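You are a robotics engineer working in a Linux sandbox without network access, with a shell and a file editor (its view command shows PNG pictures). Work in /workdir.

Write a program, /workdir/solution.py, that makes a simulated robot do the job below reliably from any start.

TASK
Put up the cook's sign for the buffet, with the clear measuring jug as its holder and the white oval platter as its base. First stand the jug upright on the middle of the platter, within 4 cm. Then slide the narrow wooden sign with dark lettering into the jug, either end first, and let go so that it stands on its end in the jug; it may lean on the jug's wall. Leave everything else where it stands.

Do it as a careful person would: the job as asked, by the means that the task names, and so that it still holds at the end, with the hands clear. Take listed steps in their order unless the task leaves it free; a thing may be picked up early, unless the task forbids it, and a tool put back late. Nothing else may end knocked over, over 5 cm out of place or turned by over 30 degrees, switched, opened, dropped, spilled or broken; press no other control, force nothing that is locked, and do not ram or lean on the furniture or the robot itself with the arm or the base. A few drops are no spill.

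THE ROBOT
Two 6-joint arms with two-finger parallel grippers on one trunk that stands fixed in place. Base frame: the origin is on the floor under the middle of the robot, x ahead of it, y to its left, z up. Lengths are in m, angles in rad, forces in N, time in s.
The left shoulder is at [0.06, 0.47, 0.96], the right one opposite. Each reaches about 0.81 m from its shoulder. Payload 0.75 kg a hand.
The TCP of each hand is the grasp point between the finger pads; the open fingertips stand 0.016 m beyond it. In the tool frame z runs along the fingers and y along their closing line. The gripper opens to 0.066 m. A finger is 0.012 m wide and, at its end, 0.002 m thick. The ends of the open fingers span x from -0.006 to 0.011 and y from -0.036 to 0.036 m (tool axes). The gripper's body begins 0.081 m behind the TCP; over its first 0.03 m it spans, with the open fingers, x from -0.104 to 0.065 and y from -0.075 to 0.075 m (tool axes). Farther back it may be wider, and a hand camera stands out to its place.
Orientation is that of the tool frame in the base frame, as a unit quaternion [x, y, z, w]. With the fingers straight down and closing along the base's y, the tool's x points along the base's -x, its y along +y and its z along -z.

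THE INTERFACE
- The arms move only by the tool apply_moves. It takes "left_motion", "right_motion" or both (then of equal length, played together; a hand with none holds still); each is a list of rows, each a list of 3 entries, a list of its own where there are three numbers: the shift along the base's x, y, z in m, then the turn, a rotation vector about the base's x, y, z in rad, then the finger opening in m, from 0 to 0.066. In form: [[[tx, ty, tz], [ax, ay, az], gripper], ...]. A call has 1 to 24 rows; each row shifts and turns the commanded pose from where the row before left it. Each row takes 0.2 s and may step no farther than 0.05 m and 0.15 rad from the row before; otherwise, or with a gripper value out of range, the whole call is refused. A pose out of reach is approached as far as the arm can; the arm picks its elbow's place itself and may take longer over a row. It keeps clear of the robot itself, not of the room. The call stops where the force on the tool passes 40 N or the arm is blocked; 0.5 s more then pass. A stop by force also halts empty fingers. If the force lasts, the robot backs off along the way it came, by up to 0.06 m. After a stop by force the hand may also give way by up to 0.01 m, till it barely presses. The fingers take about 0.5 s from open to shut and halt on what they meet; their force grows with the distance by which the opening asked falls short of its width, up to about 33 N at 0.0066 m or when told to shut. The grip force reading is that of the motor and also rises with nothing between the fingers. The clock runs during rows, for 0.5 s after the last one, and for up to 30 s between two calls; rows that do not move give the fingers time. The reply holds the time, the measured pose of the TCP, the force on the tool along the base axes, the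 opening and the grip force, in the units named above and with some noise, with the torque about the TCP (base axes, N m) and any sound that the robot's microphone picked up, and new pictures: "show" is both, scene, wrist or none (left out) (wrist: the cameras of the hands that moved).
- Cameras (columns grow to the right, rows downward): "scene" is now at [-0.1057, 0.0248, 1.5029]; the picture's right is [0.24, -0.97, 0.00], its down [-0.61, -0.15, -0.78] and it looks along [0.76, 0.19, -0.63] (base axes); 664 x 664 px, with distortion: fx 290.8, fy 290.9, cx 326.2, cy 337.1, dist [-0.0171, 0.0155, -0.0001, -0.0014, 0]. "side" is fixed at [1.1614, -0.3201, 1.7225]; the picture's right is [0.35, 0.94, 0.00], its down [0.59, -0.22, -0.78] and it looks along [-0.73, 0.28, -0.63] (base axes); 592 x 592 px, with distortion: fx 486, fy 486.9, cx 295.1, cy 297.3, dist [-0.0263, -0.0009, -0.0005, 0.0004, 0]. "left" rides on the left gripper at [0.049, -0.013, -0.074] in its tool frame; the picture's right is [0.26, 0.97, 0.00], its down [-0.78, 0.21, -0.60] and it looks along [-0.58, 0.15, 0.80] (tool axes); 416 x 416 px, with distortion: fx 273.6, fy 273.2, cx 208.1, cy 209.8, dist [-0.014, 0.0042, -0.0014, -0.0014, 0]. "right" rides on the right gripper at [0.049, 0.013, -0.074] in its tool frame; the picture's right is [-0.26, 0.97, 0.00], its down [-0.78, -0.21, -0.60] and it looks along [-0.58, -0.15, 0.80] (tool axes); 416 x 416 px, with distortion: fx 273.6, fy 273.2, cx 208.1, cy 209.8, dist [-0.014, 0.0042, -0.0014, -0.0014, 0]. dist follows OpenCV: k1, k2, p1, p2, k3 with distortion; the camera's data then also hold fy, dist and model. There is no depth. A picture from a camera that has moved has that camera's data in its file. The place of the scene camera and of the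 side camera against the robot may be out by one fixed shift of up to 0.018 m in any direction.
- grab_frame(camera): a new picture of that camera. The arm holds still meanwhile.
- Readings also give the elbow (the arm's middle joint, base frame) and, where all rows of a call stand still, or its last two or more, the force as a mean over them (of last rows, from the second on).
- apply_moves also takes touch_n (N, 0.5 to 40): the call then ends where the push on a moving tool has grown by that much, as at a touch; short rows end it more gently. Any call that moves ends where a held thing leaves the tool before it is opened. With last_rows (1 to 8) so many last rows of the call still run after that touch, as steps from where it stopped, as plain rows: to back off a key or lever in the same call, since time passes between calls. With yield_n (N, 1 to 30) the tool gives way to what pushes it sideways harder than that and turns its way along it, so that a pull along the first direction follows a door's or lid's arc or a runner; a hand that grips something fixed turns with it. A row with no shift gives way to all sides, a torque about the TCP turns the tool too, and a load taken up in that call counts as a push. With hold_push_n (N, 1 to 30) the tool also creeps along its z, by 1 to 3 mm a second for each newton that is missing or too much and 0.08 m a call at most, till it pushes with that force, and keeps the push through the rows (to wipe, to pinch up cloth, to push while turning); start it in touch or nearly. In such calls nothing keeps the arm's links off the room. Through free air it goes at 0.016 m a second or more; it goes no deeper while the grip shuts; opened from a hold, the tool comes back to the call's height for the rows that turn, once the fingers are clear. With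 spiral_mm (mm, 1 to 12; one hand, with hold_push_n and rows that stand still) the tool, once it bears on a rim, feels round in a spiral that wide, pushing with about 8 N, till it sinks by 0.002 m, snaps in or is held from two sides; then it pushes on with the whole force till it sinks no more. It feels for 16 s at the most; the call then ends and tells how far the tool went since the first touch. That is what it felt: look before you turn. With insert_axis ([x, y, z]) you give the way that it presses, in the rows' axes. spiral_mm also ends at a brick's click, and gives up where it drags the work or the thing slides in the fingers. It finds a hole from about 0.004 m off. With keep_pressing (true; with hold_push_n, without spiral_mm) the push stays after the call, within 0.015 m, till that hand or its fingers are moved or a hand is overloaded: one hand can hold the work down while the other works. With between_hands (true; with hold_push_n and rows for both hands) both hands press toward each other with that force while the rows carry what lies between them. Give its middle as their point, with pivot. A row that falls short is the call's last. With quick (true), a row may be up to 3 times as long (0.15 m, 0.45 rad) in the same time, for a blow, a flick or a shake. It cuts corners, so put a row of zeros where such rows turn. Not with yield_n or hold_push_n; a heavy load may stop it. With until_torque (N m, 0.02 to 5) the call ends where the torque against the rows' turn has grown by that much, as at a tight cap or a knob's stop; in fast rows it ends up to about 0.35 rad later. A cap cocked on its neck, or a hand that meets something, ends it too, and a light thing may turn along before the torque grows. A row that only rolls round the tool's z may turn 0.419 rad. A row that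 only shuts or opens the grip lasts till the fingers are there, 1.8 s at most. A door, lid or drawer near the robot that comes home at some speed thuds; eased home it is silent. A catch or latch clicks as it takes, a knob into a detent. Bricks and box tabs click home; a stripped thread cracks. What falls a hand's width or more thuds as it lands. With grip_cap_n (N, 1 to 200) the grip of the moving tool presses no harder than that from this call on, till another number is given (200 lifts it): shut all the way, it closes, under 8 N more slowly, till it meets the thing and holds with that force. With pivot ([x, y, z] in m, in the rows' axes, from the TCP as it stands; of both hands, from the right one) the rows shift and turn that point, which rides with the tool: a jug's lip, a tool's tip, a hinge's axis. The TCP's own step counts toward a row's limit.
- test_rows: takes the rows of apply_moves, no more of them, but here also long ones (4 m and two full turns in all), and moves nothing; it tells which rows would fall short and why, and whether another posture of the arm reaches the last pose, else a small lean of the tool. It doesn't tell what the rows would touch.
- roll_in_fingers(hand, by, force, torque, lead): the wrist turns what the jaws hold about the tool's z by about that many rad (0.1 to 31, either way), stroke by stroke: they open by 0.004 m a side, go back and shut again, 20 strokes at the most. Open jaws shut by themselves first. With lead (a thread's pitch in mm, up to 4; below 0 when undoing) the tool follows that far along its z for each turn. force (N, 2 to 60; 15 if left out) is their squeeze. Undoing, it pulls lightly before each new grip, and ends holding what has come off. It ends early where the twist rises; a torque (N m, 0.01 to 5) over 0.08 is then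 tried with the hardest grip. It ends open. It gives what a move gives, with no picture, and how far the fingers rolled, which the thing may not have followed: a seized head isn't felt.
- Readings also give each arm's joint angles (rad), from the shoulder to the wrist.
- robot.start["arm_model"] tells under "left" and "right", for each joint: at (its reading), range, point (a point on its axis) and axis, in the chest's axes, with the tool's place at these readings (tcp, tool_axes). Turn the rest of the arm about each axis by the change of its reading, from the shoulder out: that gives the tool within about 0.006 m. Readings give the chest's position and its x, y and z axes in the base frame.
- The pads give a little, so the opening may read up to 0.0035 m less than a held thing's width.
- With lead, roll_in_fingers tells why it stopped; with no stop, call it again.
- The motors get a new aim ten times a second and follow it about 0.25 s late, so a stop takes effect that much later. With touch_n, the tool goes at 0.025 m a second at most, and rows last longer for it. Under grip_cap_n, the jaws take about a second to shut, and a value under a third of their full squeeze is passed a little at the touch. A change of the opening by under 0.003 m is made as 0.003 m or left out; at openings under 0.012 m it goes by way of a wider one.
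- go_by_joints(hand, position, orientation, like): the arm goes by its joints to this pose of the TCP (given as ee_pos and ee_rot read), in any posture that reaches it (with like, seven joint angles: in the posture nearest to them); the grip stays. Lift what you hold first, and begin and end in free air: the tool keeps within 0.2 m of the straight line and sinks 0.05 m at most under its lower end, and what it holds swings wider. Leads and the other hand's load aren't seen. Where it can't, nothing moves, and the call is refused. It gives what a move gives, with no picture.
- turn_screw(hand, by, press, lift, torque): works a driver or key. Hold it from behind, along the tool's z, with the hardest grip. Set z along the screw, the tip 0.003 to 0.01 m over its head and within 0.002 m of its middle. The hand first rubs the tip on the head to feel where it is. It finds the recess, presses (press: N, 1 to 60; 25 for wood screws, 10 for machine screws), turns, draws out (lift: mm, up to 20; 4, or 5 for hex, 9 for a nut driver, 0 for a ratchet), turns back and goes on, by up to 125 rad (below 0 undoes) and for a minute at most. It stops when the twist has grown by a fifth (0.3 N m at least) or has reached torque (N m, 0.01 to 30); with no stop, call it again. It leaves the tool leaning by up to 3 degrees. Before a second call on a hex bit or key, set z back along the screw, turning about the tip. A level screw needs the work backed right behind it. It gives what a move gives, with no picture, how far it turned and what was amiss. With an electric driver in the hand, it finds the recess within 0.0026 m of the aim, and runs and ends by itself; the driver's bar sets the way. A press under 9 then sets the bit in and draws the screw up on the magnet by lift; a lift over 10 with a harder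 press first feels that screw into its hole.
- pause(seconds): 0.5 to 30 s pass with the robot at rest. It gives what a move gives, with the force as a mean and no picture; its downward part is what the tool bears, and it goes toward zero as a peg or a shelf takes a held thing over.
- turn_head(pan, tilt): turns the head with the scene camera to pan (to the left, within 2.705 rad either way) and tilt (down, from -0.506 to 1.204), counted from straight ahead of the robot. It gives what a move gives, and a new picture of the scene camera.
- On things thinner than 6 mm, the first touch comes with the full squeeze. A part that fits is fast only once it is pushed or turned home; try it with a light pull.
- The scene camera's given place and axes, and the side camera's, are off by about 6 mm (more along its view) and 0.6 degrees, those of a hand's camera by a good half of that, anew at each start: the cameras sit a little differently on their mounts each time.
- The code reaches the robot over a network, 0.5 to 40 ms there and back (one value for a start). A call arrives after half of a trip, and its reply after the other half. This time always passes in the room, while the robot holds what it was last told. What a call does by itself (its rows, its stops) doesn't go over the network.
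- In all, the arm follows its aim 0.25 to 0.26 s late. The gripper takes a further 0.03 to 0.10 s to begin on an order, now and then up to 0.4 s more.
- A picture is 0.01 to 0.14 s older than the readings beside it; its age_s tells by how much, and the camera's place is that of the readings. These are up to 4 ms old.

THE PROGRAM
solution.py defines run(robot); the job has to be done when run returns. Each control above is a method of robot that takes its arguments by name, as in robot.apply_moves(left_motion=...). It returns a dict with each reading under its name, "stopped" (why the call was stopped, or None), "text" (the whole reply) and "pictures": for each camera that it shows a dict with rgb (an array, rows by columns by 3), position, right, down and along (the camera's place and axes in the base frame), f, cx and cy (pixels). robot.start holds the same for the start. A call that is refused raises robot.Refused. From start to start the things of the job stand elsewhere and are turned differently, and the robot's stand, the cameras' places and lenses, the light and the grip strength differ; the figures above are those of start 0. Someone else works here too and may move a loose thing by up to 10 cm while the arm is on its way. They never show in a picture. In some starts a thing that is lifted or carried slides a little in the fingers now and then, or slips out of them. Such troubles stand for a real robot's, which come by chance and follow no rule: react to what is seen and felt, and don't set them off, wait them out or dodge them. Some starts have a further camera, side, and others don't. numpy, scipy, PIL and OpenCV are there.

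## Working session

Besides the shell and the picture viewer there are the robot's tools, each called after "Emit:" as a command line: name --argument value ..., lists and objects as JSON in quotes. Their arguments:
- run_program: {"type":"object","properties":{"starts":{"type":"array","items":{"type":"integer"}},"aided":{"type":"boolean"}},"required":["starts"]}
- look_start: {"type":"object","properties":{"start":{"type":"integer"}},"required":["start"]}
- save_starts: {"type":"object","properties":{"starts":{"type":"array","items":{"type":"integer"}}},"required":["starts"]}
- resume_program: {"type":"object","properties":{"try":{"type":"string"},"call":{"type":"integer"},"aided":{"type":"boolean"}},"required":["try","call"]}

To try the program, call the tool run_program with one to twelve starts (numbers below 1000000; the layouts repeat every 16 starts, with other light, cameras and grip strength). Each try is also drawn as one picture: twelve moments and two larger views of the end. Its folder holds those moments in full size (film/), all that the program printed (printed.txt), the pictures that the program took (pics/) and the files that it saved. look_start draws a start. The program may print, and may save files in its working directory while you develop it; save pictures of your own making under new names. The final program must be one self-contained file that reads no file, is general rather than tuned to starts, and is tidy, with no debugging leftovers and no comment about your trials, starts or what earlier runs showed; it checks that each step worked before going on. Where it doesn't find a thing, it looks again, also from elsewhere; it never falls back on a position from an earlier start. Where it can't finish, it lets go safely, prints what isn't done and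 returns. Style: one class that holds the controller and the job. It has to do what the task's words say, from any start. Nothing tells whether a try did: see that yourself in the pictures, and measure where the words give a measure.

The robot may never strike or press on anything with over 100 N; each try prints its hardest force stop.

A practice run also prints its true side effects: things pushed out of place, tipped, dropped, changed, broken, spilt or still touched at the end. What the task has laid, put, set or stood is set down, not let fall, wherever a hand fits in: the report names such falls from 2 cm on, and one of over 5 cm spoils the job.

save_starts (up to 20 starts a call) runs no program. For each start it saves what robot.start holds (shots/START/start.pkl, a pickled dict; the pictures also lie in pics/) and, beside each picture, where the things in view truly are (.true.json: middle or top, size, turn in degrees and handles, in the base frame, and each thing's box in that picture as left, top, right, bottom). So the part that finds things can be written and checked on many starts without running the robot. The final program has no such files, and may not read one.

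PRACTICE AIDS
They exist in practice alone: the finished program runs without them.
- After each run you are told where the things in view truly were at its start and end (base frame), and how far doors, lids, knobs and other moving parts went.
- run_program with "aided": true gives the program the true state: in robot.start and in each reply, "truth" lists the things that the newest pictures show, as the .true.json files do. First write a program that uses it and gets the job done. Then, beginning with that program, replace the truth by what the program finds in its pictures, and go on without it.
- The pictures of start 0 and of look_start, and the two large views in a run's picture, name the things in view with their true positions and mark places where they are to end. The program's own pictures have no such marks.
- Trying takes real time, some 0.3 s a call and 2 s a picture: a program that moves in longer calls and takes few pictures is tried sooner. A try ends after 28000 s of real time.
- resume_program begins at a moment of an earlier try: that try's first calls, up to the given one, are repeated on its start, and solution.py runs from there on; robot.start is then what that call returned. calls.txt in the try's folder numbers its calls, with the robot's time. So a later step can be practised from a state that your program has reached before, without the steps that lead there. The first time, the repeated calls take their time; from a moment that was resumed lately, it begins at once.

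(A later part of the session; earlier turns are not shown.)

Emit:
run_program --starts '[40000,40001,40002,40003,40004,40005,40006,40007]'

```text
start 40000: the program ran to its end; ended at 187 s after 123 calls; force stops 0; side effects: none; picture: runs/046_start40000/film.png
truly, at the start (base frame, m): measuring jug middle [0.527, -0.018, 0.982], turned -97.0 degrees; serving platter middle [0.62, 0.32, 0.924], turned -90.0 degrees; wooden sign middle [0.429, 0.228, 0.932], turned 113.0 degrees; dial middle [0.67, -0.41, 0.958], turned to 0.0 degrees (shut 0.0, open 355.0); kitchen timer middle [0.67, -0.41, 0.927], turned -105.0 degrees
truly, at the end (base frame, m): measuring jug middle [0.622, 0.31, 0.989], turned -76.0 degrees; serving platter middle [0.62, 0.32, 0.924], turned -90.0 degrees; wooden sign middle [0.619, 0.323, 1.005], turned -77.0 degrees; dial middle [0.67, -0.41, 0.958], turned to 0.0 degrees (shut 0.0, open 355.0); kitchen timer middle [0.67, -0.41, 0.927], turned -105.0 degrees
truly, parts that move: dial turns from 0 (shut) to 355 (open) degrees: 0 at the start, 0 to 0 on the way, 0 at the end; pan unit drawer slides from 0 (shut) to 495 (open) mm: 0 at the start, 0 to 0 on the way, 0 at the end; top linen unit drawer slides from 0 (shut) to 495 (open) mm: 0 at the start, 0 to 0 on the way, 0 at the end; ketchup bottle flip lid turns from 0 (shut) to 150 (open) degrees: -0 at the start, -0 to -0 on the way, -0 at the end; tongs lock ring slides from 0 (shut) to 13 (open) mm: -0 at the start, -0 to -0 on the way, -0 at the end; second linen unit drawer slides from 0 (shut) to 495 (open) mm: 0 at the start, 0 to 0 on the way, 0 at the end; heat dial turns from 0 (shut) to 220 (open) degrees: 40 at the start, 40 to 40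 on the way, 40 at the end
Trouble: the jug is no longer where it was
Done.

start 40001: the program ran to its end; ended at 146 s after 97 calls; force stops 0; side effects: none; picture: runs/046_start40001/film.png
truly, at the start (base frame, m): measuring jug middle [0.429, 0.027, 0.982], turned -16.0 degrees; serving platter middle [0.62, 0.32, 0.924], turned -90.0 degrees; wooden sign middle [0.389, 0.325, 0.932], turned 110.0 degrees; dial middle [0.67, -0.41, 0.958], turned to 0.0 degrees (shut 0.0, open 355.0); kitchen timer middle [0.67, -0.41, 0.927], turned -105.0 degrees
truly, at the end (base frame, m): measuring jug middle [0.63, 0.328, 0.989], turned 28.0 degrees; serving platter middle [0.62, 0.32, 0.924], turned -90.0 degrees; wooden sign middle [0.616, 0.323, 1.005], turned 38.0 degrees; dial middle [0.67, -0.41, 0.958], turned to 0.0 degrees (shut 0.0, open 355.0); kitchen timer middle [0.67, -0.41, 0.927], turned -105.0 degrees
truly, parts that move: dial turns from 0 (shut) to 355 (open) degrees: 0 at the start, 0 to 0 on the way, 0 at the end; top linen unit drawer slides from 0 (shut) to 495 (open) mm: 0 at the start, 0 to 0 on the way, 0 at the end; tongs lock ring slides from 0 (shut) to 13 (open) mm: -0 at the start, -0 to -0 on the way, -0 at the end; second linen unit drawer slides from 0 (shut) to 495 (open) mm: 0 at the start, 0 to 0 on the way, 0 at the end; pan unit drawer slides from 0 (shut) to 495 (open) mm: 0 at the start, 0 to 0 on the way, 0 at the end; heat dial turns from 0 (shut) to 220 (open) degrees: 40 at the start, 40 to 40 on the way, 40 at the end
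Trouble: the jug is no longer where it was
Done.

start 40002: the program ran to its end; ended at 169 s after 112 calls; force stops 0; side effects: none; picture: runs/046_start40002/film.png
truly, at the start (base frame, m): measuring jug middle [0.535, -0.098, 0.982], turned -111.0 degrees; serving platter middle [0.52, 0.22, 0.924], turned -90.0 degrees; wooden sign middle [0.294, 0.249, 0.932], turned -118.0 degrees; dial middle [0.57, -0.51, 0.958], turned to 0.0 degrees (shut 0.0, open 355.0); kitchen timer middle [0.57, -0.51, 0.927], turned -105.0 degrees; sauce bowl middle [0.59, -0.3, 0.933], turned -90.0 degrees; sauce spoon middle [0.61, -0.4, 0.919], turned 3.0 degrees; green tomato slice middle [0.6, 0.659, 0.92], turned 98.0 degrees; pan unit drawer middle [0.506, 0.37, 0.786], slid to 0.0 (shut 0.0, open 0.495)
truly, at the end (base frame, m): measuring jug middle [0.523, 0.206, 0.989], turned -69.0 degrees; serving platter middle [0.52, 0.22, 0.924], turned -90.0 degrees; wooden sign middle [0.52, 0.219, 1.005], turned 116.0 degrees; dial middle [0.57, -0.51, 0.958], turned to 0.0 degrees (shut 0.0, open 355.0); kitchen timer middle [0.57, -0.51, 0.927], turned -105.0 degrees; sauce bowl middle [0.59, -0.3, 0.933], turned -90.0 degrees; sauce spoon middle [0.61, -0.4, 0.919], turned 3.0 degrees; green tomato slice middle [0.6, 0.659, 0.92], turned 98.0 degrees; pan unit drawer middle [0.506, 0.37, 0.786], slid to 0.0 (shut 0.0, open 0.495)
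truly, parts that move: dial turns from 0 (shut) to 355 (open) degrees: 0 at the start, 0 to 0 on the way, 0 at the end; pan unit drawer slides from 0 (shut) to 495 (open) mm: 0 at the start, 0 to 0 on the way, 0 at the end; ketchup bottle flip lid turns from 0 (shut) to 150 (open) degrees: -0 at the start, -0 to -0 on the way, -0 at the end; top linen unit drawer slides from 0 (shut) to 495 (open) mm: 0 at the start, 0 to 0 on the way, 0 at the end; tongs lock ring slides from 0 (shut) to 13 (open) mm: -0 at the start, -0 to -0 on the way, -0 at the end; heat dial turns from 0 (shut) to 220 (open) degrees: 40 at the start, 40 to 40 on the way, 40 at the end; second linen unit drawer slides from 0 (shut) to 495 (open) mm: 0 at the start, 0 to 0 on the way, 0 at the end
Done.

start 40003: the program ran to its end; ended at 281 s after 202 calls; force stops 0; side effects: none; picture: runs/046_start40003/film.png
truly, at the start (base frame, m): measuring jug middle [0.47, -0.159, 0.982], turned -131.0 degrees; serving platter middle [0.68, 0.285, 0.924], turned -86.0 degrees; wooden sign middle [0.448, 0.137, 0.932], turned 93.0 degrees
truly, at the end (base frame, m): measuring jug middle [0.667, 0.279, 0.989], turned -64.0 degrees; serving platter middle [0.68, 0.285, 0.924], turned -86.0 degrees; wooden sign middle [0.659, 0.29, 1.005], turned -72.0 degrees
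truly, parts that move: dial turns from 0 (shut) to 355 (open) degrees: 0 at the start, 0 to 0 on the way, 0 at the end; top linen unit drawer slides from 0 (shut) to 495 (open) mm: 0 at the start, 0 to 0 on the way, 0 at the end; second linen unit drawer slides from 0 (shut) to 495 (open) mm: 0 at the start, 0 to 0 on the way, 0 at the end; tongs lock ring slides from 0 (shut) to 13 (open) mm: -0 at the start, -0 to -0 on the way, -0 at the end; pan unit drawer slides from 0 (shut) to 495 (open) mm: 0 at the start, 0 to 0 on the way, 0 at the end; heat dial turns from 0 (shut) to 220 (open) degrees: 40 at the start, 40 to 40 on the way, 40 at the end
Trouble: the jug is no longer where it was
Done.

start 40004: the program ran to its end; ended at 271 s after 174 calls; force stops 0; side effects: none; picture: runs/046_start40004/film.png
truly, at the start (base frame, m): measuring jug middle [0.55, -0.008, 0.982], turned 66.0 degrees; serving platter middle [0.551, 0.352, 0.924], turned 100.0 degrees; wooden sign middle [0.359, 0.186, 0.932], turned 89.0 degrees; dial middle [0.62, -0.46, 0.958], turned to 0.0 degrees (shut 0.0, open 355.0); kitchen timer middle [0.62, -0.46, 0.927], turned -105.0 degrees
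truly, at the end (base frame, m): measuring jug middle [0.556, 0.349, 0.989], turned 105.0 degrees; serving platter middle [0.551, 0.352, 0.924], turned 100.0 degrees; wooden sign middle [0.556, 0.332, 1.005], turned 122.0 degrees; dial middle [0.62, -0.46, 0.958], turned to 0.0 degrees (shut 0.0, open 355.0); kitchen timer middle [0.62, -0.46, 0.927], turned -105.0 degrees
truly, parts that move: dial turns from 0 (shut) to 355 (open) degrees: 0 at the start, 0 to 0 on the way, 0 at the end; ketchup bottle flip lid turns from 0 (shut) to 150 (open) degrees: -0 at the start, -0 to -0 on the way, -0 at the end; top linen unit drawer slides from 0 (shut) to 495 (open) mm: 0 at the start, 0 to 0 on the way, 0 at the end; tongs lock ring slides from 0 (shut) to 13 (open) mm: -0 at the start, -0 to -0 on the way, -0 at the end; heat dial turns from 0 (shut) to 220 (open) degrees: 40 at the start, 40 to 40 on the way, 40 at the end; second linen unit drawer slides from 0 (shut) to 495 (open) mm: 0 at the start, 0 to 0 on the way, 0 at the end; pan unit drawer slides from 0 (shut) to 495 (open) mm: 0 at the start, 0 to 0 on the way, 0 at the end
Trouble: the jug has slid in the fingers
Done.

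start 40005: the program ran to its end; ended at 207 s after 129 calls; force stops 0; side effects: none; picture: runs/046_start40005/film.png
truly, at the start (base frame, m): measuring jug middle [0.406, -0.117, 0.982], turned -117.0 degrees; serving platter middle [0.578, 0.336, 0.924], turned 97.0 degrees; wooden sign middle [0.358, 0.196, 0.932], turned -62.0 degrees; dial middle [0.62, -0.46, 0.958], turned to 0.0 degrees (shut 0.0, open 355.0); kitchen timer middle [0.62, -0.46, 0.927], turned -105.0 degrees
truly, at the end (base frame, m): measuring jug middle [0.586, 0.325, 0.989], turned -69.0 degrees; serving platter middle [0.578, 0.336, 0.924], turned 97.0 degrees; wooden sign middle [0.582, 0.337, 1.005], turned 112.0 degrees; dial middle [0.62, -0.46, 0.958], turned to 0.0 degrees (shut 0.0, open 355.0); kitchen timer middle [0.62, -0.46, 0.927], turned -105.0 degrees
truly, parts that move: dial turns from 0 (shut) to 355 (open) degrees: 0 at the start, 0 to 0 on the way, 0 at the end; top linen unit drawer slides from 0 (shut) to 495 (open) mm: 0 at the start, 0 to 0 on the way, 0 at the end; pan unit drawer slides from 0 (shut) to 495 (open) mm: 0 at the start, 0 to 0 on the way, 0 at the end; tongs lock ring slides from 0 (shut) to 13 (open) mm: -0 at the start, -0 to -0 on the way, -0 at the end; heat dial turns from 0 (shut) to 220 (open) degrees: 40 at the start, 40 to 40 on the way, 40 at the end
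Trouble: the jug is no longer where it was
Done.

start 40006: the program ran to its end; ended at 313 s after 204 calls; force stops 0; side effects: none; picture: runs/046_start40006/film.png
truly, at the start (base frame, m): measuring jug middle [0.452, -0.03, 0.982], turned 45.0 degrees; serving platter middle [0.579, 0.335, 0.924], turned 94.0 degrees; wooden sign middle [0.377, 0.349, 0.932], turned -117.0 degrees; dial middle [0.67, -0.36, 0.958], turned to 0.0 degrees (shut 0.0, open 355.0); kitchen timer middle [0.67, -0.36, 0.927], turned -105.0 degrees
truly, at the end (base frame, m): measuring jug middle [0.601, 0.338, 0.989], turned 103.0 degrees; serving platter middle [0.579, 0.335, 0.924], turned 94.0 degrees; wooden sign middle [0.602, 0.328, 1.005], turned 66.0 degrees; dial middle [0.67, -0.36, 0.958], turned to 0.0 degrees (shut 0.0, open 355.0)
truly, parts that move: dial turns from 0 (shut) to 355 (open) degrees: 0 at the start, 0 to 0 on the way, 0 at the end; top linen unit drawer slides from 0 (shut) to 495 (open) mm: 0 at the start, 0 to 0 on the way, 0 at the end; tongs lock ring slides from 0 (shut) to 13 (open) mm: -0 at the start, -0 to -0 on the way, -0 at the end; second linen unit drawer slides from 0 (shut) to 495 (open) mm: 0 at the start, 0 to 0 on the way, 0 at the end; pan unit drawer slides from 0 (shut) to 495 (open) mm: 0 at the start, 0 to 0 on the way, 0 at the end; heat dial turns from 0 (shut) to 220 (open) degrees: 40 at the start, 40 to 40 on the way, 40 at the end
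Trouble: the jug has slid in the fingers
Trouble: the jug is no longer where it was
Trouble: the jug is no longer where it was
Done.

start 40007: the program ran to its end; ended at 183 s after 127 calls; force stops 0; side effects: none; picture: runs/046_start40007/film.png
truly, at the start (base frame, m): measuring jug middle [0.574, 0.002, 0.982], turned 42.0 degrees; serving platter middle [0.604, 0.323, 0.924], turned 81.0 degrees; wooden sign middle [0.381, 0.374, 0.932], turned 81.0 degrees; dial middle [0.67, -0.41, 0.958], turned to 0.0 degrees (shut 0.0, open 355.0); kitchen timer middle [0.67, -0.41, 0.927], turned -105.0 degrees
truly, at the end (base frame, m): measuring jug middle [0.617, 0.333, 0.989], turned 39.0 degrees; serving platter middle [0.604, 0.323, 0.924], turned 81.0 degrees; wooden sign middle [0.603, 0.323, 1.005], turned 41.0 degrees; dial middle [0.67, -0.41, 0.958], turned to 0.0 degrees (shut 0.0, open 355.0); kitchen timer middle [0.67, -0.41, 0.927], turned -105.0 degrees
truly, parts that move: dial turns from 0 (shut) to 355 (open) degrees: 0 at the start, 0 to 0 on the way, 0 at the end; ketchup bottle flip lid turns from 0 (shut) to 150 (open) degrees: -0 at the start, -0 to -0 on the way, -0 at the end; top linen unit drawer slides from 0 (shut) to 495 (open) mm: 0 at the start, 0 to 0 on the way, 0 at the end; tongs lock ring slides from 0 (shut) to 13 (open) mm: -0 at the start, -0 to -0 on the way, -0 at the end; pan unit drawer slides from 0 (shut) to 495 (open) mm: 0 at the start, 0 to 0 on the way, 0 at the end; heat dial turns from 0 (shut) to 220 (open) degrees: 40 at the start, 40 to 40 on the way, 40 at the end; second linen unit drawer slides from 0 (shut) to 495 (open) mm: 0 at the start, 0 to 0 on the way, 0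 at the end
Trouble: the jug has slid in the fingers
Done.
```

Emit:
run_program --starts '[40008,40009,40010,40011,40012,40013,40014,40015]'

```text
start 40008: the program ran to its end; ended at 181 s after 123 calls; force stops 0; side effects: none; picture: runs/047_start40008/film.png
truly, at the start (base frame, m): measuring jug middle [0.44, -0.118, 0.982], turned 127.0 degrees; serving platter middle [0.596, 0.267, 0.924], turned 92.0 degrees; wooden sign middle [0.388, 0.214, 0.932], turned -56.0 degrees; dial middle [0.67, -0.46, 0.958], turned to 0.0 degrees (shut 0.0, open 355.0); kitchen timer middle [0.67, -0.46, 0.927], turned -105.0 degrees
truly, at the end (base frame, m): measuring jug middle [0.604, 0.267, 0.989], turned -147.0 degrees; serving platter middle [0.596, 0.267, 0.924], turned 92.0 degrees; wooden sign middle [0.614, 0.274, 1.005], turned 32.0 degrees; dial middle [0.67, -0.46, 0.958], turned to 0.0 degrees (shut 0.0, open 355.0); kitchen timer middle [0.67, -0.46, 0.927], turned -105.0 degrees
truly, parts that move: dial turns from 0 (shut) to 355 (open) degrees: 0 at the start, 0 to 0 on the way, 0 at the end; top linen unit drawer slides from 0 (shut) to 495 (open) mm: 0 at the start, 0 to 0 on the way, 0 at the end; second linen unit drawer slides from 0 (shut) to 495 (open) mm: 0 at the start, 0 to 0 on the way, 0 at the end; tongs lock ring slides from 0 (shut) to 13 (open) mm: -0 at the start, -0 to -0 on the way, -0 at the end; pan unit drawer slides from 0 (shut) to 495 (open) mm: 0 at the start, 0 to 0 on the way, 0 at the end; heat dial turns from 0 (shut) to 220 (open) degrees: 40 at the start, 40 to 40 on the way, 40 at the end
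Trouble: the jug is no longer where it was
Done.

start 40009: the program ran to its end; ended at 169 s after 114 calls; force stops 0; side effects: none; picture: runs/047_start40009/film.png
truly, at the start (base frame, m): measuring jug middle [0.423, -0.077, 0.982], turned 123.0 degrees; serving platter middle [0.546, 0.401, 0.924], turned 95.0 degrees; wooden sign middle [0.36, 0.297, 0.932], turned 101.0 degrees; dial middle [0.62, -0.36, 0.958], turned to 0.0 degrees (shut 0.0, open 355.0); kitchen timer middle [0.62, -0.36, 0.927], turned -105.0 degrees
truly, at the end (base frame, m): measuring jug middle [0.553, 0.411, 0.989], turned 133.0 degrees; serving platter middle [0.546, 0.401, 0.924], turned 95.0 degrees; wooden sign middle [0.562, 0.399, 1.005], turned 141.0 degrees; dial middle [0.62, -0.36, 0.958], turned to 0.0 degrees (shut 0.0, open 355.0); kitchen timer middle [0.62, -0.36, 0.927], turned -105.0 degrees
truly, parts that move: dial turns from 0 (shut) to 355 (open) degrees: 0 at the start, 0 to 0 on the way, 0 at the end; top linen unit drawer slides from 0 (shut) to 495 (open) mm: 0 at the start, 0 to 0 on the way, 0 at the end; ketchup bottle flip lid turns from 0 (shut) to 150 (open) degrees: -0 at the start, -0 to -0 on the way, -0 at the end; second linen unit drawer slides from 0 (shut) to 495 (open) mm: 0 at the start, 0 to 0 on the way, 0 at the end; tongs lock ring slides from 0 (shut) to 13 (open) mm: -0 at the start, -0 to -0 on the way, -0 at the end; pan unit drawer slides from 0 (shut) to 495 (open) mm: 0 at the start, 0 to 0 on the way, 0 at the end; heat dial turns from 0 (shut) to 220 (open) degrees: 40 at the start, 40 to 40 on the way, 40 at the end
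Done.

start 40010: the program ran to its end; ended at 390 s after 259 calls; force stops 0; side effects: measuring jug tipped; picture: runs/047_start40010/film.png
truly, at the start (base frame, m): measuring jug middle [0.422, -0.227, 0.982], turned -121.0 degrees; serving platter middle [0.639, 0.208, 0.924], turned -91.0 degrees; wooden sign middle [0.475, 0.119, 0.932], turned 84.0 degrees; dial middle [0.67, -0.51, 0.958], turned to 0.0 degrees (shut 0.0, open 355.0); kitchen timer middle [0.67, -0.51, 0.927], turned -105.0 degrees
truly, at the end (base frame, m): measuring jug middle [0.231, 0.386, 0.051], turned 17.0 degrees; serving platter middle [0.639, 0.208, 0.924], turned -91.0 degrees; wooden sign middle [0.475, 0.119, 0.932], turned 84.0 degrees; dial middle [0.67, -0.51, 0.958], turned to 0.0 degrees (shut 0.0, open 355.0); kitchen timer middle [0.67, -0.51, 0.927], turned -105.0 degrees
truly, parts that move: dial turns from 0 (shut) to 355 (open) degrees: 0 at the start, 0 to 0 on the way, 0 at the end; pan unit drawer slides from 0 (shut) to 495 (open) mm: 0 at the start, 0 to 0 on the way, 0 at the end; top linen unit drawer slides from 0 (shut) to 495 (open) mm: 0 at the start, 0 to 0 on the way, 0 at the end; second linen unit drawer slides from 0 (shut) to 495 (open) mm: 0 at the start, 0 to 0 on the way, 0 at the end
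Trouble: the jug is no longer where it was
Trouble: no upright jug was found
Trouble: no upright jug was found
Trouble: no upright jug was found
Trouble: no upright jug was found
Not done: the jug is not on the middle of the platter; the sign does not stand in the jug

start 40011: the program ran to its end; ended at 226 s after 151 calls; force stops 0; side effects: none; picture: runs/047_start40011/film.png
truly, at the start (base frame, m): measuring jug middle [0.488, -0.233, 0.982], turned -117.0 degrees; serving platter middle [0.513, 0.105, 0.924], turned -80.0 degrees; wooden sign middle [0.268, 0.156, 0.932], turned -84.0 degrees; dial middle [0.57, -0.61, 0.958], turned to 0.0 degrees (shut 0.0, open 355.0); sauce bowl middle [0.59, -0.4, 0.933], turned -90.0 degrees; kitchen timer middle [0.57, -0.61, 0.927], turned -105.0 degrees; green tomato slice middle [0.6, 0.559, 0.92], turned 98.0 degrees; green tomato slice middle [0.593, 0.644, 0.92], turned 145.0 degrees; sauce spoon middle [0.61, -0.5, 0.919], turned 3.0 degrees; top linen unit drawer middle [0.505, -0.334, 0.78], slid to 0.0 (shut 0.0, open 0.495)
truly, at the end (base frame, m): measuring jug middle [0.513, 0.092, 0.989], turned -74.0 degrees; serving platter middle [0.513, 0.105, 0.924], turned -80.0 degrees; wooden sign middle [0.51, 0.109, 1.005], turned 115.0 degrees; dial middle [0.57, -0.61, 0.958], turned to 0.0 degrees (shut 0.0, open 355.0); sauce bowl middle [0.59, -0.4, 0.933], turned -90.0 degrees; kitchen timer middle [0.57, -0.61, 0.927], turned -105.0 degrees; green tomato slice middle [0.6, 0.559, 0.92], turned 98.0 degrees; green tomato slice middle [0.593, 0.644, 0.92], turned 145.0 degrees; sauce spoon middle [0.61, -0.5, 0.919], turned 3.0 degrees
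truly, parts that move: dial turns from 0 (shut) to 355 (open) degrees: 0 at the start, 0 to 0 on the way, 0 at the end; top linen unit drawer slides from 0 (shut) to 495 (open) mm: 0 at the start, 0 to 0 on the way, 0 at the end; ketchup bottle flip lid turns from 0 (shut) to 150 (open) degrees: -0 at the start, -0 to -0 on the way, -0 at the end; tongs lock ring slides from 0 (shut) to 13 (open) mm: -0 at the start, -0 to -0 on the way, -0 at the end; heat dial turns from 0 (shut) to 220 (open) degrees: 40 at the start, 40 to 40 on the way, 40 at the end; pan unit drawer slides from 0 (shut) to 495 (open) mm: 0 at the start, 0 to 0 on the way, 0 at the end
Trouble: the jug is no longer where it was
Done.

start 40012: the program ran to its end; ended at 190 s after 127 calls; force stops 0; side effects: none; picture: runs/047_start40012/film.png
truly, at the start (base frame, m): measuring jug middle [0.471, -0.111, 0.982], turned -140.0 degrees; serving platter middle [0.64, 0.385, 0.924], turned -90.0 degrees; wooden sign middle [0.437, 0.362, 0.932], turned 70.0 degrees; dial middle [0.67, -0.41, 0.958], turned to 0.0 degrees (shut 0.0, open 355.0); kitchen timer middle [0.67, -0.41, 0.927], turned -105.0 degrees
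truly, at the end (base frame, m): measuring jug middle [0.644, 0.377, 0.989], turned -58.0 degrees; serving platter middle [0.64, 0.385, 0.924], turned -90.0 degrees; wooden sign middle [0.632, 0.39, 1.005], turned 105.0 degrees; dial middle [0.67, -0.41, 0.958], turned to 0.0 degrees (shut 0.0, open 355.0); kitchen timer middle [0.67, -0.41, 0.927], turned -105.0 degrees
truly, parts that move: dial turns from 0 (shut) to 355 (open) degrees: 0 at the start, 0 to 0 on the way, 0 at the end; top linen unit drawer slides from 0 (shut) to 495 (open) mm: 0 at the start, 0 to 0 on the way, 0 at the end; tongs lock ring slides from 0 (shut) to 13 (open) mm: -0 at the start, -0 to -0 on the way, -0 at the end; ketchup bottle flip lid turns from 0 (shut) to 150 (open) degrees: -0 at the start, -0 to -0 on the way, -0 at the end; second linen unit drawer slides from 0 (shut) to 495 (open) mm: 0 at the start, 0 to 0 on the way, 0 at the end; pan unit drawer slides from 0 (shut) to 495 (open) mm: 0 at the start, 0 to 0 on the way, 0 at the end; heat dial turns from 0 (shut) to 220 (open) degrees: 40 at the start, 40 to 40 on the way, 40 at the end
Trouble: the jug is no longer where it was
Done.

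start 40013: the program ran to its end; ended at 201 s after 136 calls; force stops 0; side effects: none; picture: runs/047_start40013/film.png
truly, at the start (base frame, m): measuring jug middle [0.366, -0.126, 0.982], turned 100.0 degrees; serving platter middle [0.498, 0.233, 0.924], turned -88.0 degrees; wooden sign middle [0.306, 0.143, 0.932], turned -103.0 degrees; dial middle [0.57, -0.51, 0.958], turned to 0.0 degrees (shut 0.0, open 355.0); kitchen timer middle [0.57, -0.51, 0.927], turned -105.0 degrees; sauce bowl middle [0.59, -0.3, 0.933], turned -90.0 degrees; sauce spoon middle [0.61, -0.4, 0.919], turned 3.0 degrees; green tomato slice middle [0.6, 0.659, 0.92], turned 98.0 degrees; pan unit drawer middle [0.506, 0.37, 0.786], slid to 0.0 (shut 0.0, open 0.495)
truly, at the end (base frame, m): measuring jug middle [0.494, 0.233, 0.989], turned 103.0 degrees; serving platter middle [0.498, 0.233, 0.924], turned -88.0 degrees; wooden sign middle [0.498, 0.219, 1.005], turned -79.0 degrees; dial middle [0.57, -0.51, 0.958], turned to 0.0 degrees (shut 0.0, open 355.0); kitchen timer middle [0.57, -0.51, 0.927], turned -105.0 degrees; sauce bowl middle [0.59, -0.3, 0.933], turned -90.0 degrees; green tomato slice middle [0.6, 0.659, 0.92], turned 98.0 degrees; sauce spoon middle [0.61, -0.4, 0.919], turned 3.0 degrees; pan unit drawer middle [0.506, 0.37, 0.786], slid to 0.0 (shut 0.0, open 0.495)
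truly, parts that move: dial turns from 0 (shut) to 355 (open) degrees: 0 at the start, 0 to 0 on the way, 0 at the end; pan unit drawer slides from 0 (shut) to 495 (open) mm: 0 at the start, 0 to 0 on the way, 0 at the end; top linen unit drawer slides from 0 (shut) to 495 (open) mm: 0 at the start, 0 to 0 on the way, 0 at the end; ketchup bottle flip lid turns from 0 (shut) to 150 (open) degrees: -0 at the start, -0 to -0 on the way, -0 at the end; tongs lock ring slides from 0 (shut) to 13 (open) mm: -0 at the start, -0 to -0 on the way, -0 at the end; second linen unit drawer slides from 0 (shut) to 495 (open) mm: 0 at the start, 0 to 0 on the way, 0 at the end; heat dial turns from 0 (shut) to 220 (open) degrees: 40 at the start, 40 to 40 on the way, 40 at the end
Done.

start 40014: the program ran to its end; ended at 230 s after 147 calls; force stops 0; side effects: none; picture: runs/047_start40014/film.png
truly, at the start (base frame, m): measuring jug middle [0.458, -0.131, 0.982], turned -175.0 degrees; serving platter middle [0.57, 0.17, 0.924], turned -90.0 degrees; wooden sign middle [0.373, 0.195, 0.932], turned -104.0 degrees; dial middle [0.62, -0.56, 0.958], turned to 0.0 degrees (shut 0.0, open 355.0); kitchen timer middle [0.62, -0.56, 0.927], turned -105.0 degrees; sauce bowl middle [0.64, -0.35, 0.933], turned -90.0 degrees; green tomato slice middle [0.65, 0.609, 0.92], turned 98.0 degrees
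truly, at the end (base frame, m): measuring jug middle [0.564, 0.169, 0.989], turned -164.0 degrees; serving platter middle [0.57, 0.17, 0.924], turned -90.0 degrees; wooden sign middle [0.578, 0.174, 1.005], turned 13.0 degrees; dial middle [0.62, -0.56, 0.958], turned to 0.0 degrees (shut 0.0, open 355.0); kitchen timer middle [0.62, -0.56, 0.927], turned -105.0 degrees; sauce bowl middle [0.64, -0.35, 0.933], turned -90.0 degrees; green tomato slice middle [0.65, 0.609, 0.92], turned 98.0 degrees
truly, parts that move: dial turns from 0 (shut) to 355 (open) degrees: 0 at the start, 0 to 0 on the way, 0 at the end; top linen unit drawer slides from 0 (shut) to 495 (open) mm: 0 at the start, 0 to 0 on the way, 0 at the end; ketchup bottle flip lid turns from 0 (shut) to 150 (open) degrees: -0 at the start, -0 to -0 on the way, -0 at the end; tongs lock ring slides from 0 (shut) to 13 (open) mm: -0 at the start, -0 to -0 on the way, -0 at the end; second linen unit drawer slides from 0 (shut) to 495 (open) mm: 0 at the start, 0 to 0 on the way, 0 at the end; pan unit drawer slides from 0 (shut) to 495 (open) mm: 0 at the start, 0 to 0 on the way, 0 at the end; heat dial turns from 0 (shut) to 220 (open) degrees: 40 at the start, 40 to 40 on the way, 40 at the end
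Done.

start 40015: the program ran to its end; ended at 196 s after 131 calls; force stops 0; side effects: none; picture: runs/047_start40015/film.png
truly, at the start (base frame, m): measuring jug middle [0.382, -0.151, 0.982], turned 107.0 degrees; serving platter middle [0.555, 0.303, 0.924], turned -92.0 degrees; wooden sign middle [0.312, 0.176, 0.932], turned -70.0 degrees; dial middle [0.57, -0.51, 0.958], turned to 0.0 degrees (shut 0.0, open 355.0); kitchen timer middle [0.57, -0.51, 0.927], turned -105.0 degrees; sauce bowl middle [0.59, -0.3, 0.933], turned -90.0 degrees; sauce spoon middle [0.61, -0.4, 0.919], turned 3.0 degrees; green tomato slice middle [0.6, 0.659, 0.92], turned 98.0 degrees; pan unit drawer middle [0.506, 0.37, 0.786], slid to 0.0 (shut 0.0, open 0.495)
truly, at the end (base frame, m): measuring jug middle [0.561, 0.303, 0.989], turned 142.0 degrees; serving platter middle [0.555, 0.303, 0.924], turned -92.0 degrees; wooden sign middle [0.572, 0.292, 1.005], turned -30.0 degrees; dial middle [0.57, -0.51, 0.958], turned to 0.0 degrees (shut 0.0, open 355.0); kitchen timer middle [0.57, -0.51, 0.927], turned -105.0 degrees; sauce bowl middle [0.59, -0.3, 0.933], turned -90.0 degrees; sauce spoon middle [0.61, -0.4, 0.919], turned 3.0 degrees; green tomato slice middle [0.6, 0.659, 0.92], turned 98.0 degrees; pan unit drawer middle [0.506, 0.37, 0.786], slid to 0.0 (shut 0.0, open 0.495)
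truly, parts that move: dial turns from 0 (shut) to 355 (open) degrees: 0 at the start, 0 to 0 on the way, 0 at the end; pan unit drawer slides from 0 (shut) to 495 (open) mm: 0 at the start, 0 to 0 on the way, 0 at the end; ketchup bottle flip lid turns from 0 (shut) to 150 (open) degrees: -0 at the start, -0 to -0 on the way, -0 at the end; top linen unit drawer slides from 0 (shut) to 495 (open) mm: 0 at the start, 0 to 0 on the way, 0 at the end; tongs lock ring slides from 0 (shut) to 13 (open) mm: -0 at the start, -0 to -0 on the way, -0 at the end; second linen unit drawer slides from 0 (shut) to 495 (open) mm: 0 at the start, 0 to 0 on the way, 0 at the end; heat dial turns from 0 (shut) to 220 (open) degrees: 40 at the start, 40 to 40 on the way, 40 at the end
Trouble: the jug is no longer where it was
Done.
```

View /workdir/runs/047_start40010/film.png

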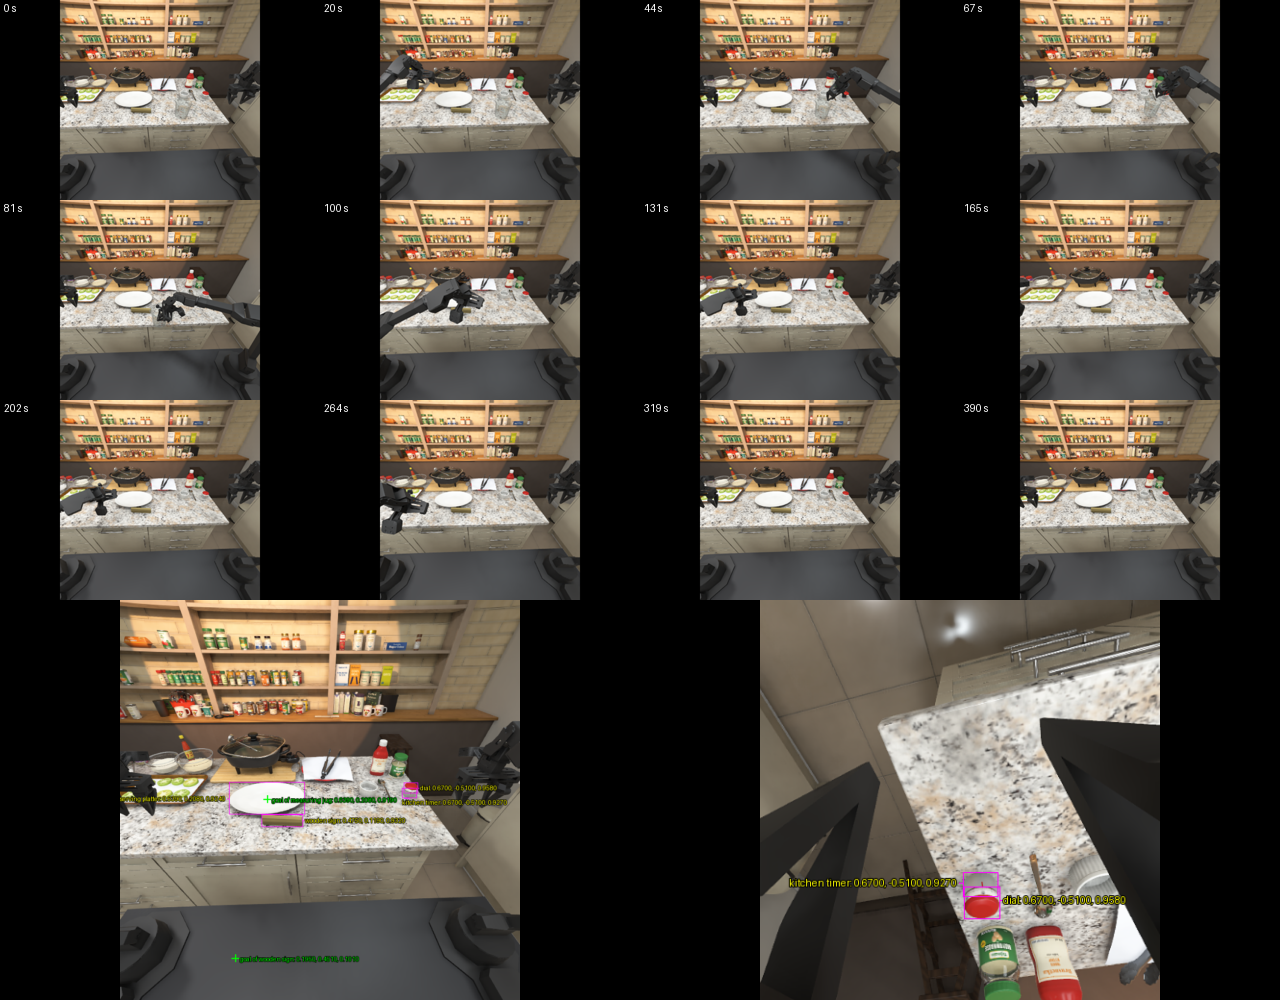

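```bash
cd /workdir/runs/047_start40010; awk '{printf "%s:%s:%s ", $1,$2,substr($4,1,2)}' calls.txt | cut -c1-1900; echo; ls pics | grep png | sed 's/.png//' | head -48 | tr '\n' ' '; ls . film
```

```text
1:1.4:gr 2:5.0:go 3:6.7:go 4:6.7:gr 5:8.4:go 6:8.4:gr 7:10.8:go 8:10.8:gr 9:14.3:go 10:14.3:gr 11:18.2:go 12:19.9:go 13:19.9:gr 14:21.5:go 15:21.5:gr 16:23.7:go 17:23.7:gr 18:27.3:go 19:27.3:gr 20:31.0:go 21:32.4:go 22:34.2:go 23:35.9:go 24:35.9:gr 25:37.5:go 26:37.5:gr 27:42.5:go 28:44.1:go 29:45.7:go 30:47.3:go 31:47.3:gr 32:48.7:ap 33:48.7:gr 34:50.4:ap 35:51.8:ap 36:53.5:go 37:55.1:go 38:55.1:gr 39:58.0:go 40:59.7:go 41:59.7:gr 42:61.3:go 43:61.3:gr 44:65.7:go 45:67.3:go 46:68.9:go 47:70.5:go 48:70.5:gr 49:72.3:ap 50:72.4:gr 51:74.2:ap 52:75.9:ap 53:77.0:ap 54:80.8:ap 55:80.8:gr 56:80.9:gr 57:82.0:ap 58:84.5:ap 59:86.8:ap 60:89.3:ap 61:91.0:go 62:92.6:go 63:94.1:ap 64:94.1:gr 65:97.0:go 66:98.8:go 67:98.8:gr 68:100.4:go 69:100.4:gr 70:102.8:go 71:102.8:gr 72:106.2:go 73:106.2:gr 74:110.0:go 75:110.0:gr 76:111.8:go 77:111.8:gr 78:114.1:go 79:114.1:gr 80:117.8:go 81:117.8:gr 82:121.7:go 83:123.3:go 84:123.4:gr 85:125.1:go 86:125.1:gr 87:127.5:go 88:127.5:gr 89:131.2:go 90:131.2:gr 91:135.0:go 92:136.4:go 93:138.2:go 94:139.9:go 95:139.9:gr 96:141.5:go 97:141.5:gr 98:143.9:go 99:143.9:gr 100:147.3:go 101:147.3:gr 102:151.6:go 103:153.4:go 104:155.1:go 105:156.8:go 106:156.8:gr 107:158.6:go 108:158.7:gr 109:161.1:go 110:161.1:gr 111:164.6:go 112:166.3:go 113:168.1:go 114:168.1:gr 115:171.7:ap 116:173.0:ap 117:174.6:go 118:176.2:go 119:176.2:gr 120:179.2:go 121:180.9:go 122:180.9:gr 123:182.6:go 124:182.7:gr 125:185.0:go 126:185.0:gr 127:188.6:go 128:188.6:gr 129:192.6:go 130:194.2:go 131:194.2:gr 132:195.9:go 133:195.9:gr 134:198.2:go 135:198.3:gr 136:201.9:go 137:201.9:gr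 138:205.8:go 139:207.2:go 140:209.0:go 141:210.7:go 142:210.7:gr 143:212.4:go 144:212.4:gr 145:214.7:go 146:214.7:gr 147:218.2:go 148:218.2:gr 149:222.4:go 150:224.2:go 151:225.9:go 152:227.6:go 153:227.6:gr 154:229.4:go 155:229.4:gr 156:231.8:go 157:231.8:gr 158:235.5:go 159:237.3:go 160:239.0:go 1

000_left 000_right 000_scene 000_side 001_scene 005_left 007_left 009_left 012_left 016_left 018_left 020_left 023_left 029_right 032_right 038_right 040_scene 046_scene 049_right 052_right 058_right 061_scene 067_scene 068_right 078_scene 081_left 084_left 086_left 089_left 091_left 093_left 096_left 098_left 102_left 104_left 106_left 109_left 115_right 117_right 119_right 122_right 128_left 130_left 132_left 137_left 143_scene 146_left 148_left .:
calls.txt
film
film.png
pics
printed.txt
solution.py

film:
00_0s.png
01_20s.png
02_44s.png
03_67s.png
04_81s.png
05_100s.png
06_131s.png
07_165s.png
08_202s.png
09_264s.png
10_319s.png
11_390s.png
```

```bash
cd /workdir/runs/047_start40010; python3 - <<'E'
import cv2,numpy as np
ims=[]
for n in '061_scene 067_scene 068_right 078_scene 081_left 084_left 086_left 089_left 091_left 093_left 096_left 098_left'.split():
    im=cv2.imread(f'pics/{n}.png'); im=cv2.resize(im[200:480,200:480] if 'scene' in n else im,(330,330)); cv2.putText(im,n,(3,14),0,0.5,(0,0,255),1); ims.append(im)
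cv2.imwrite('/workdir/dev/m.png',np.vstack([np.hstack(ims[i:i+4]) for i in range(0,len(ims),4)]))
E
```

```text
(no output)
```

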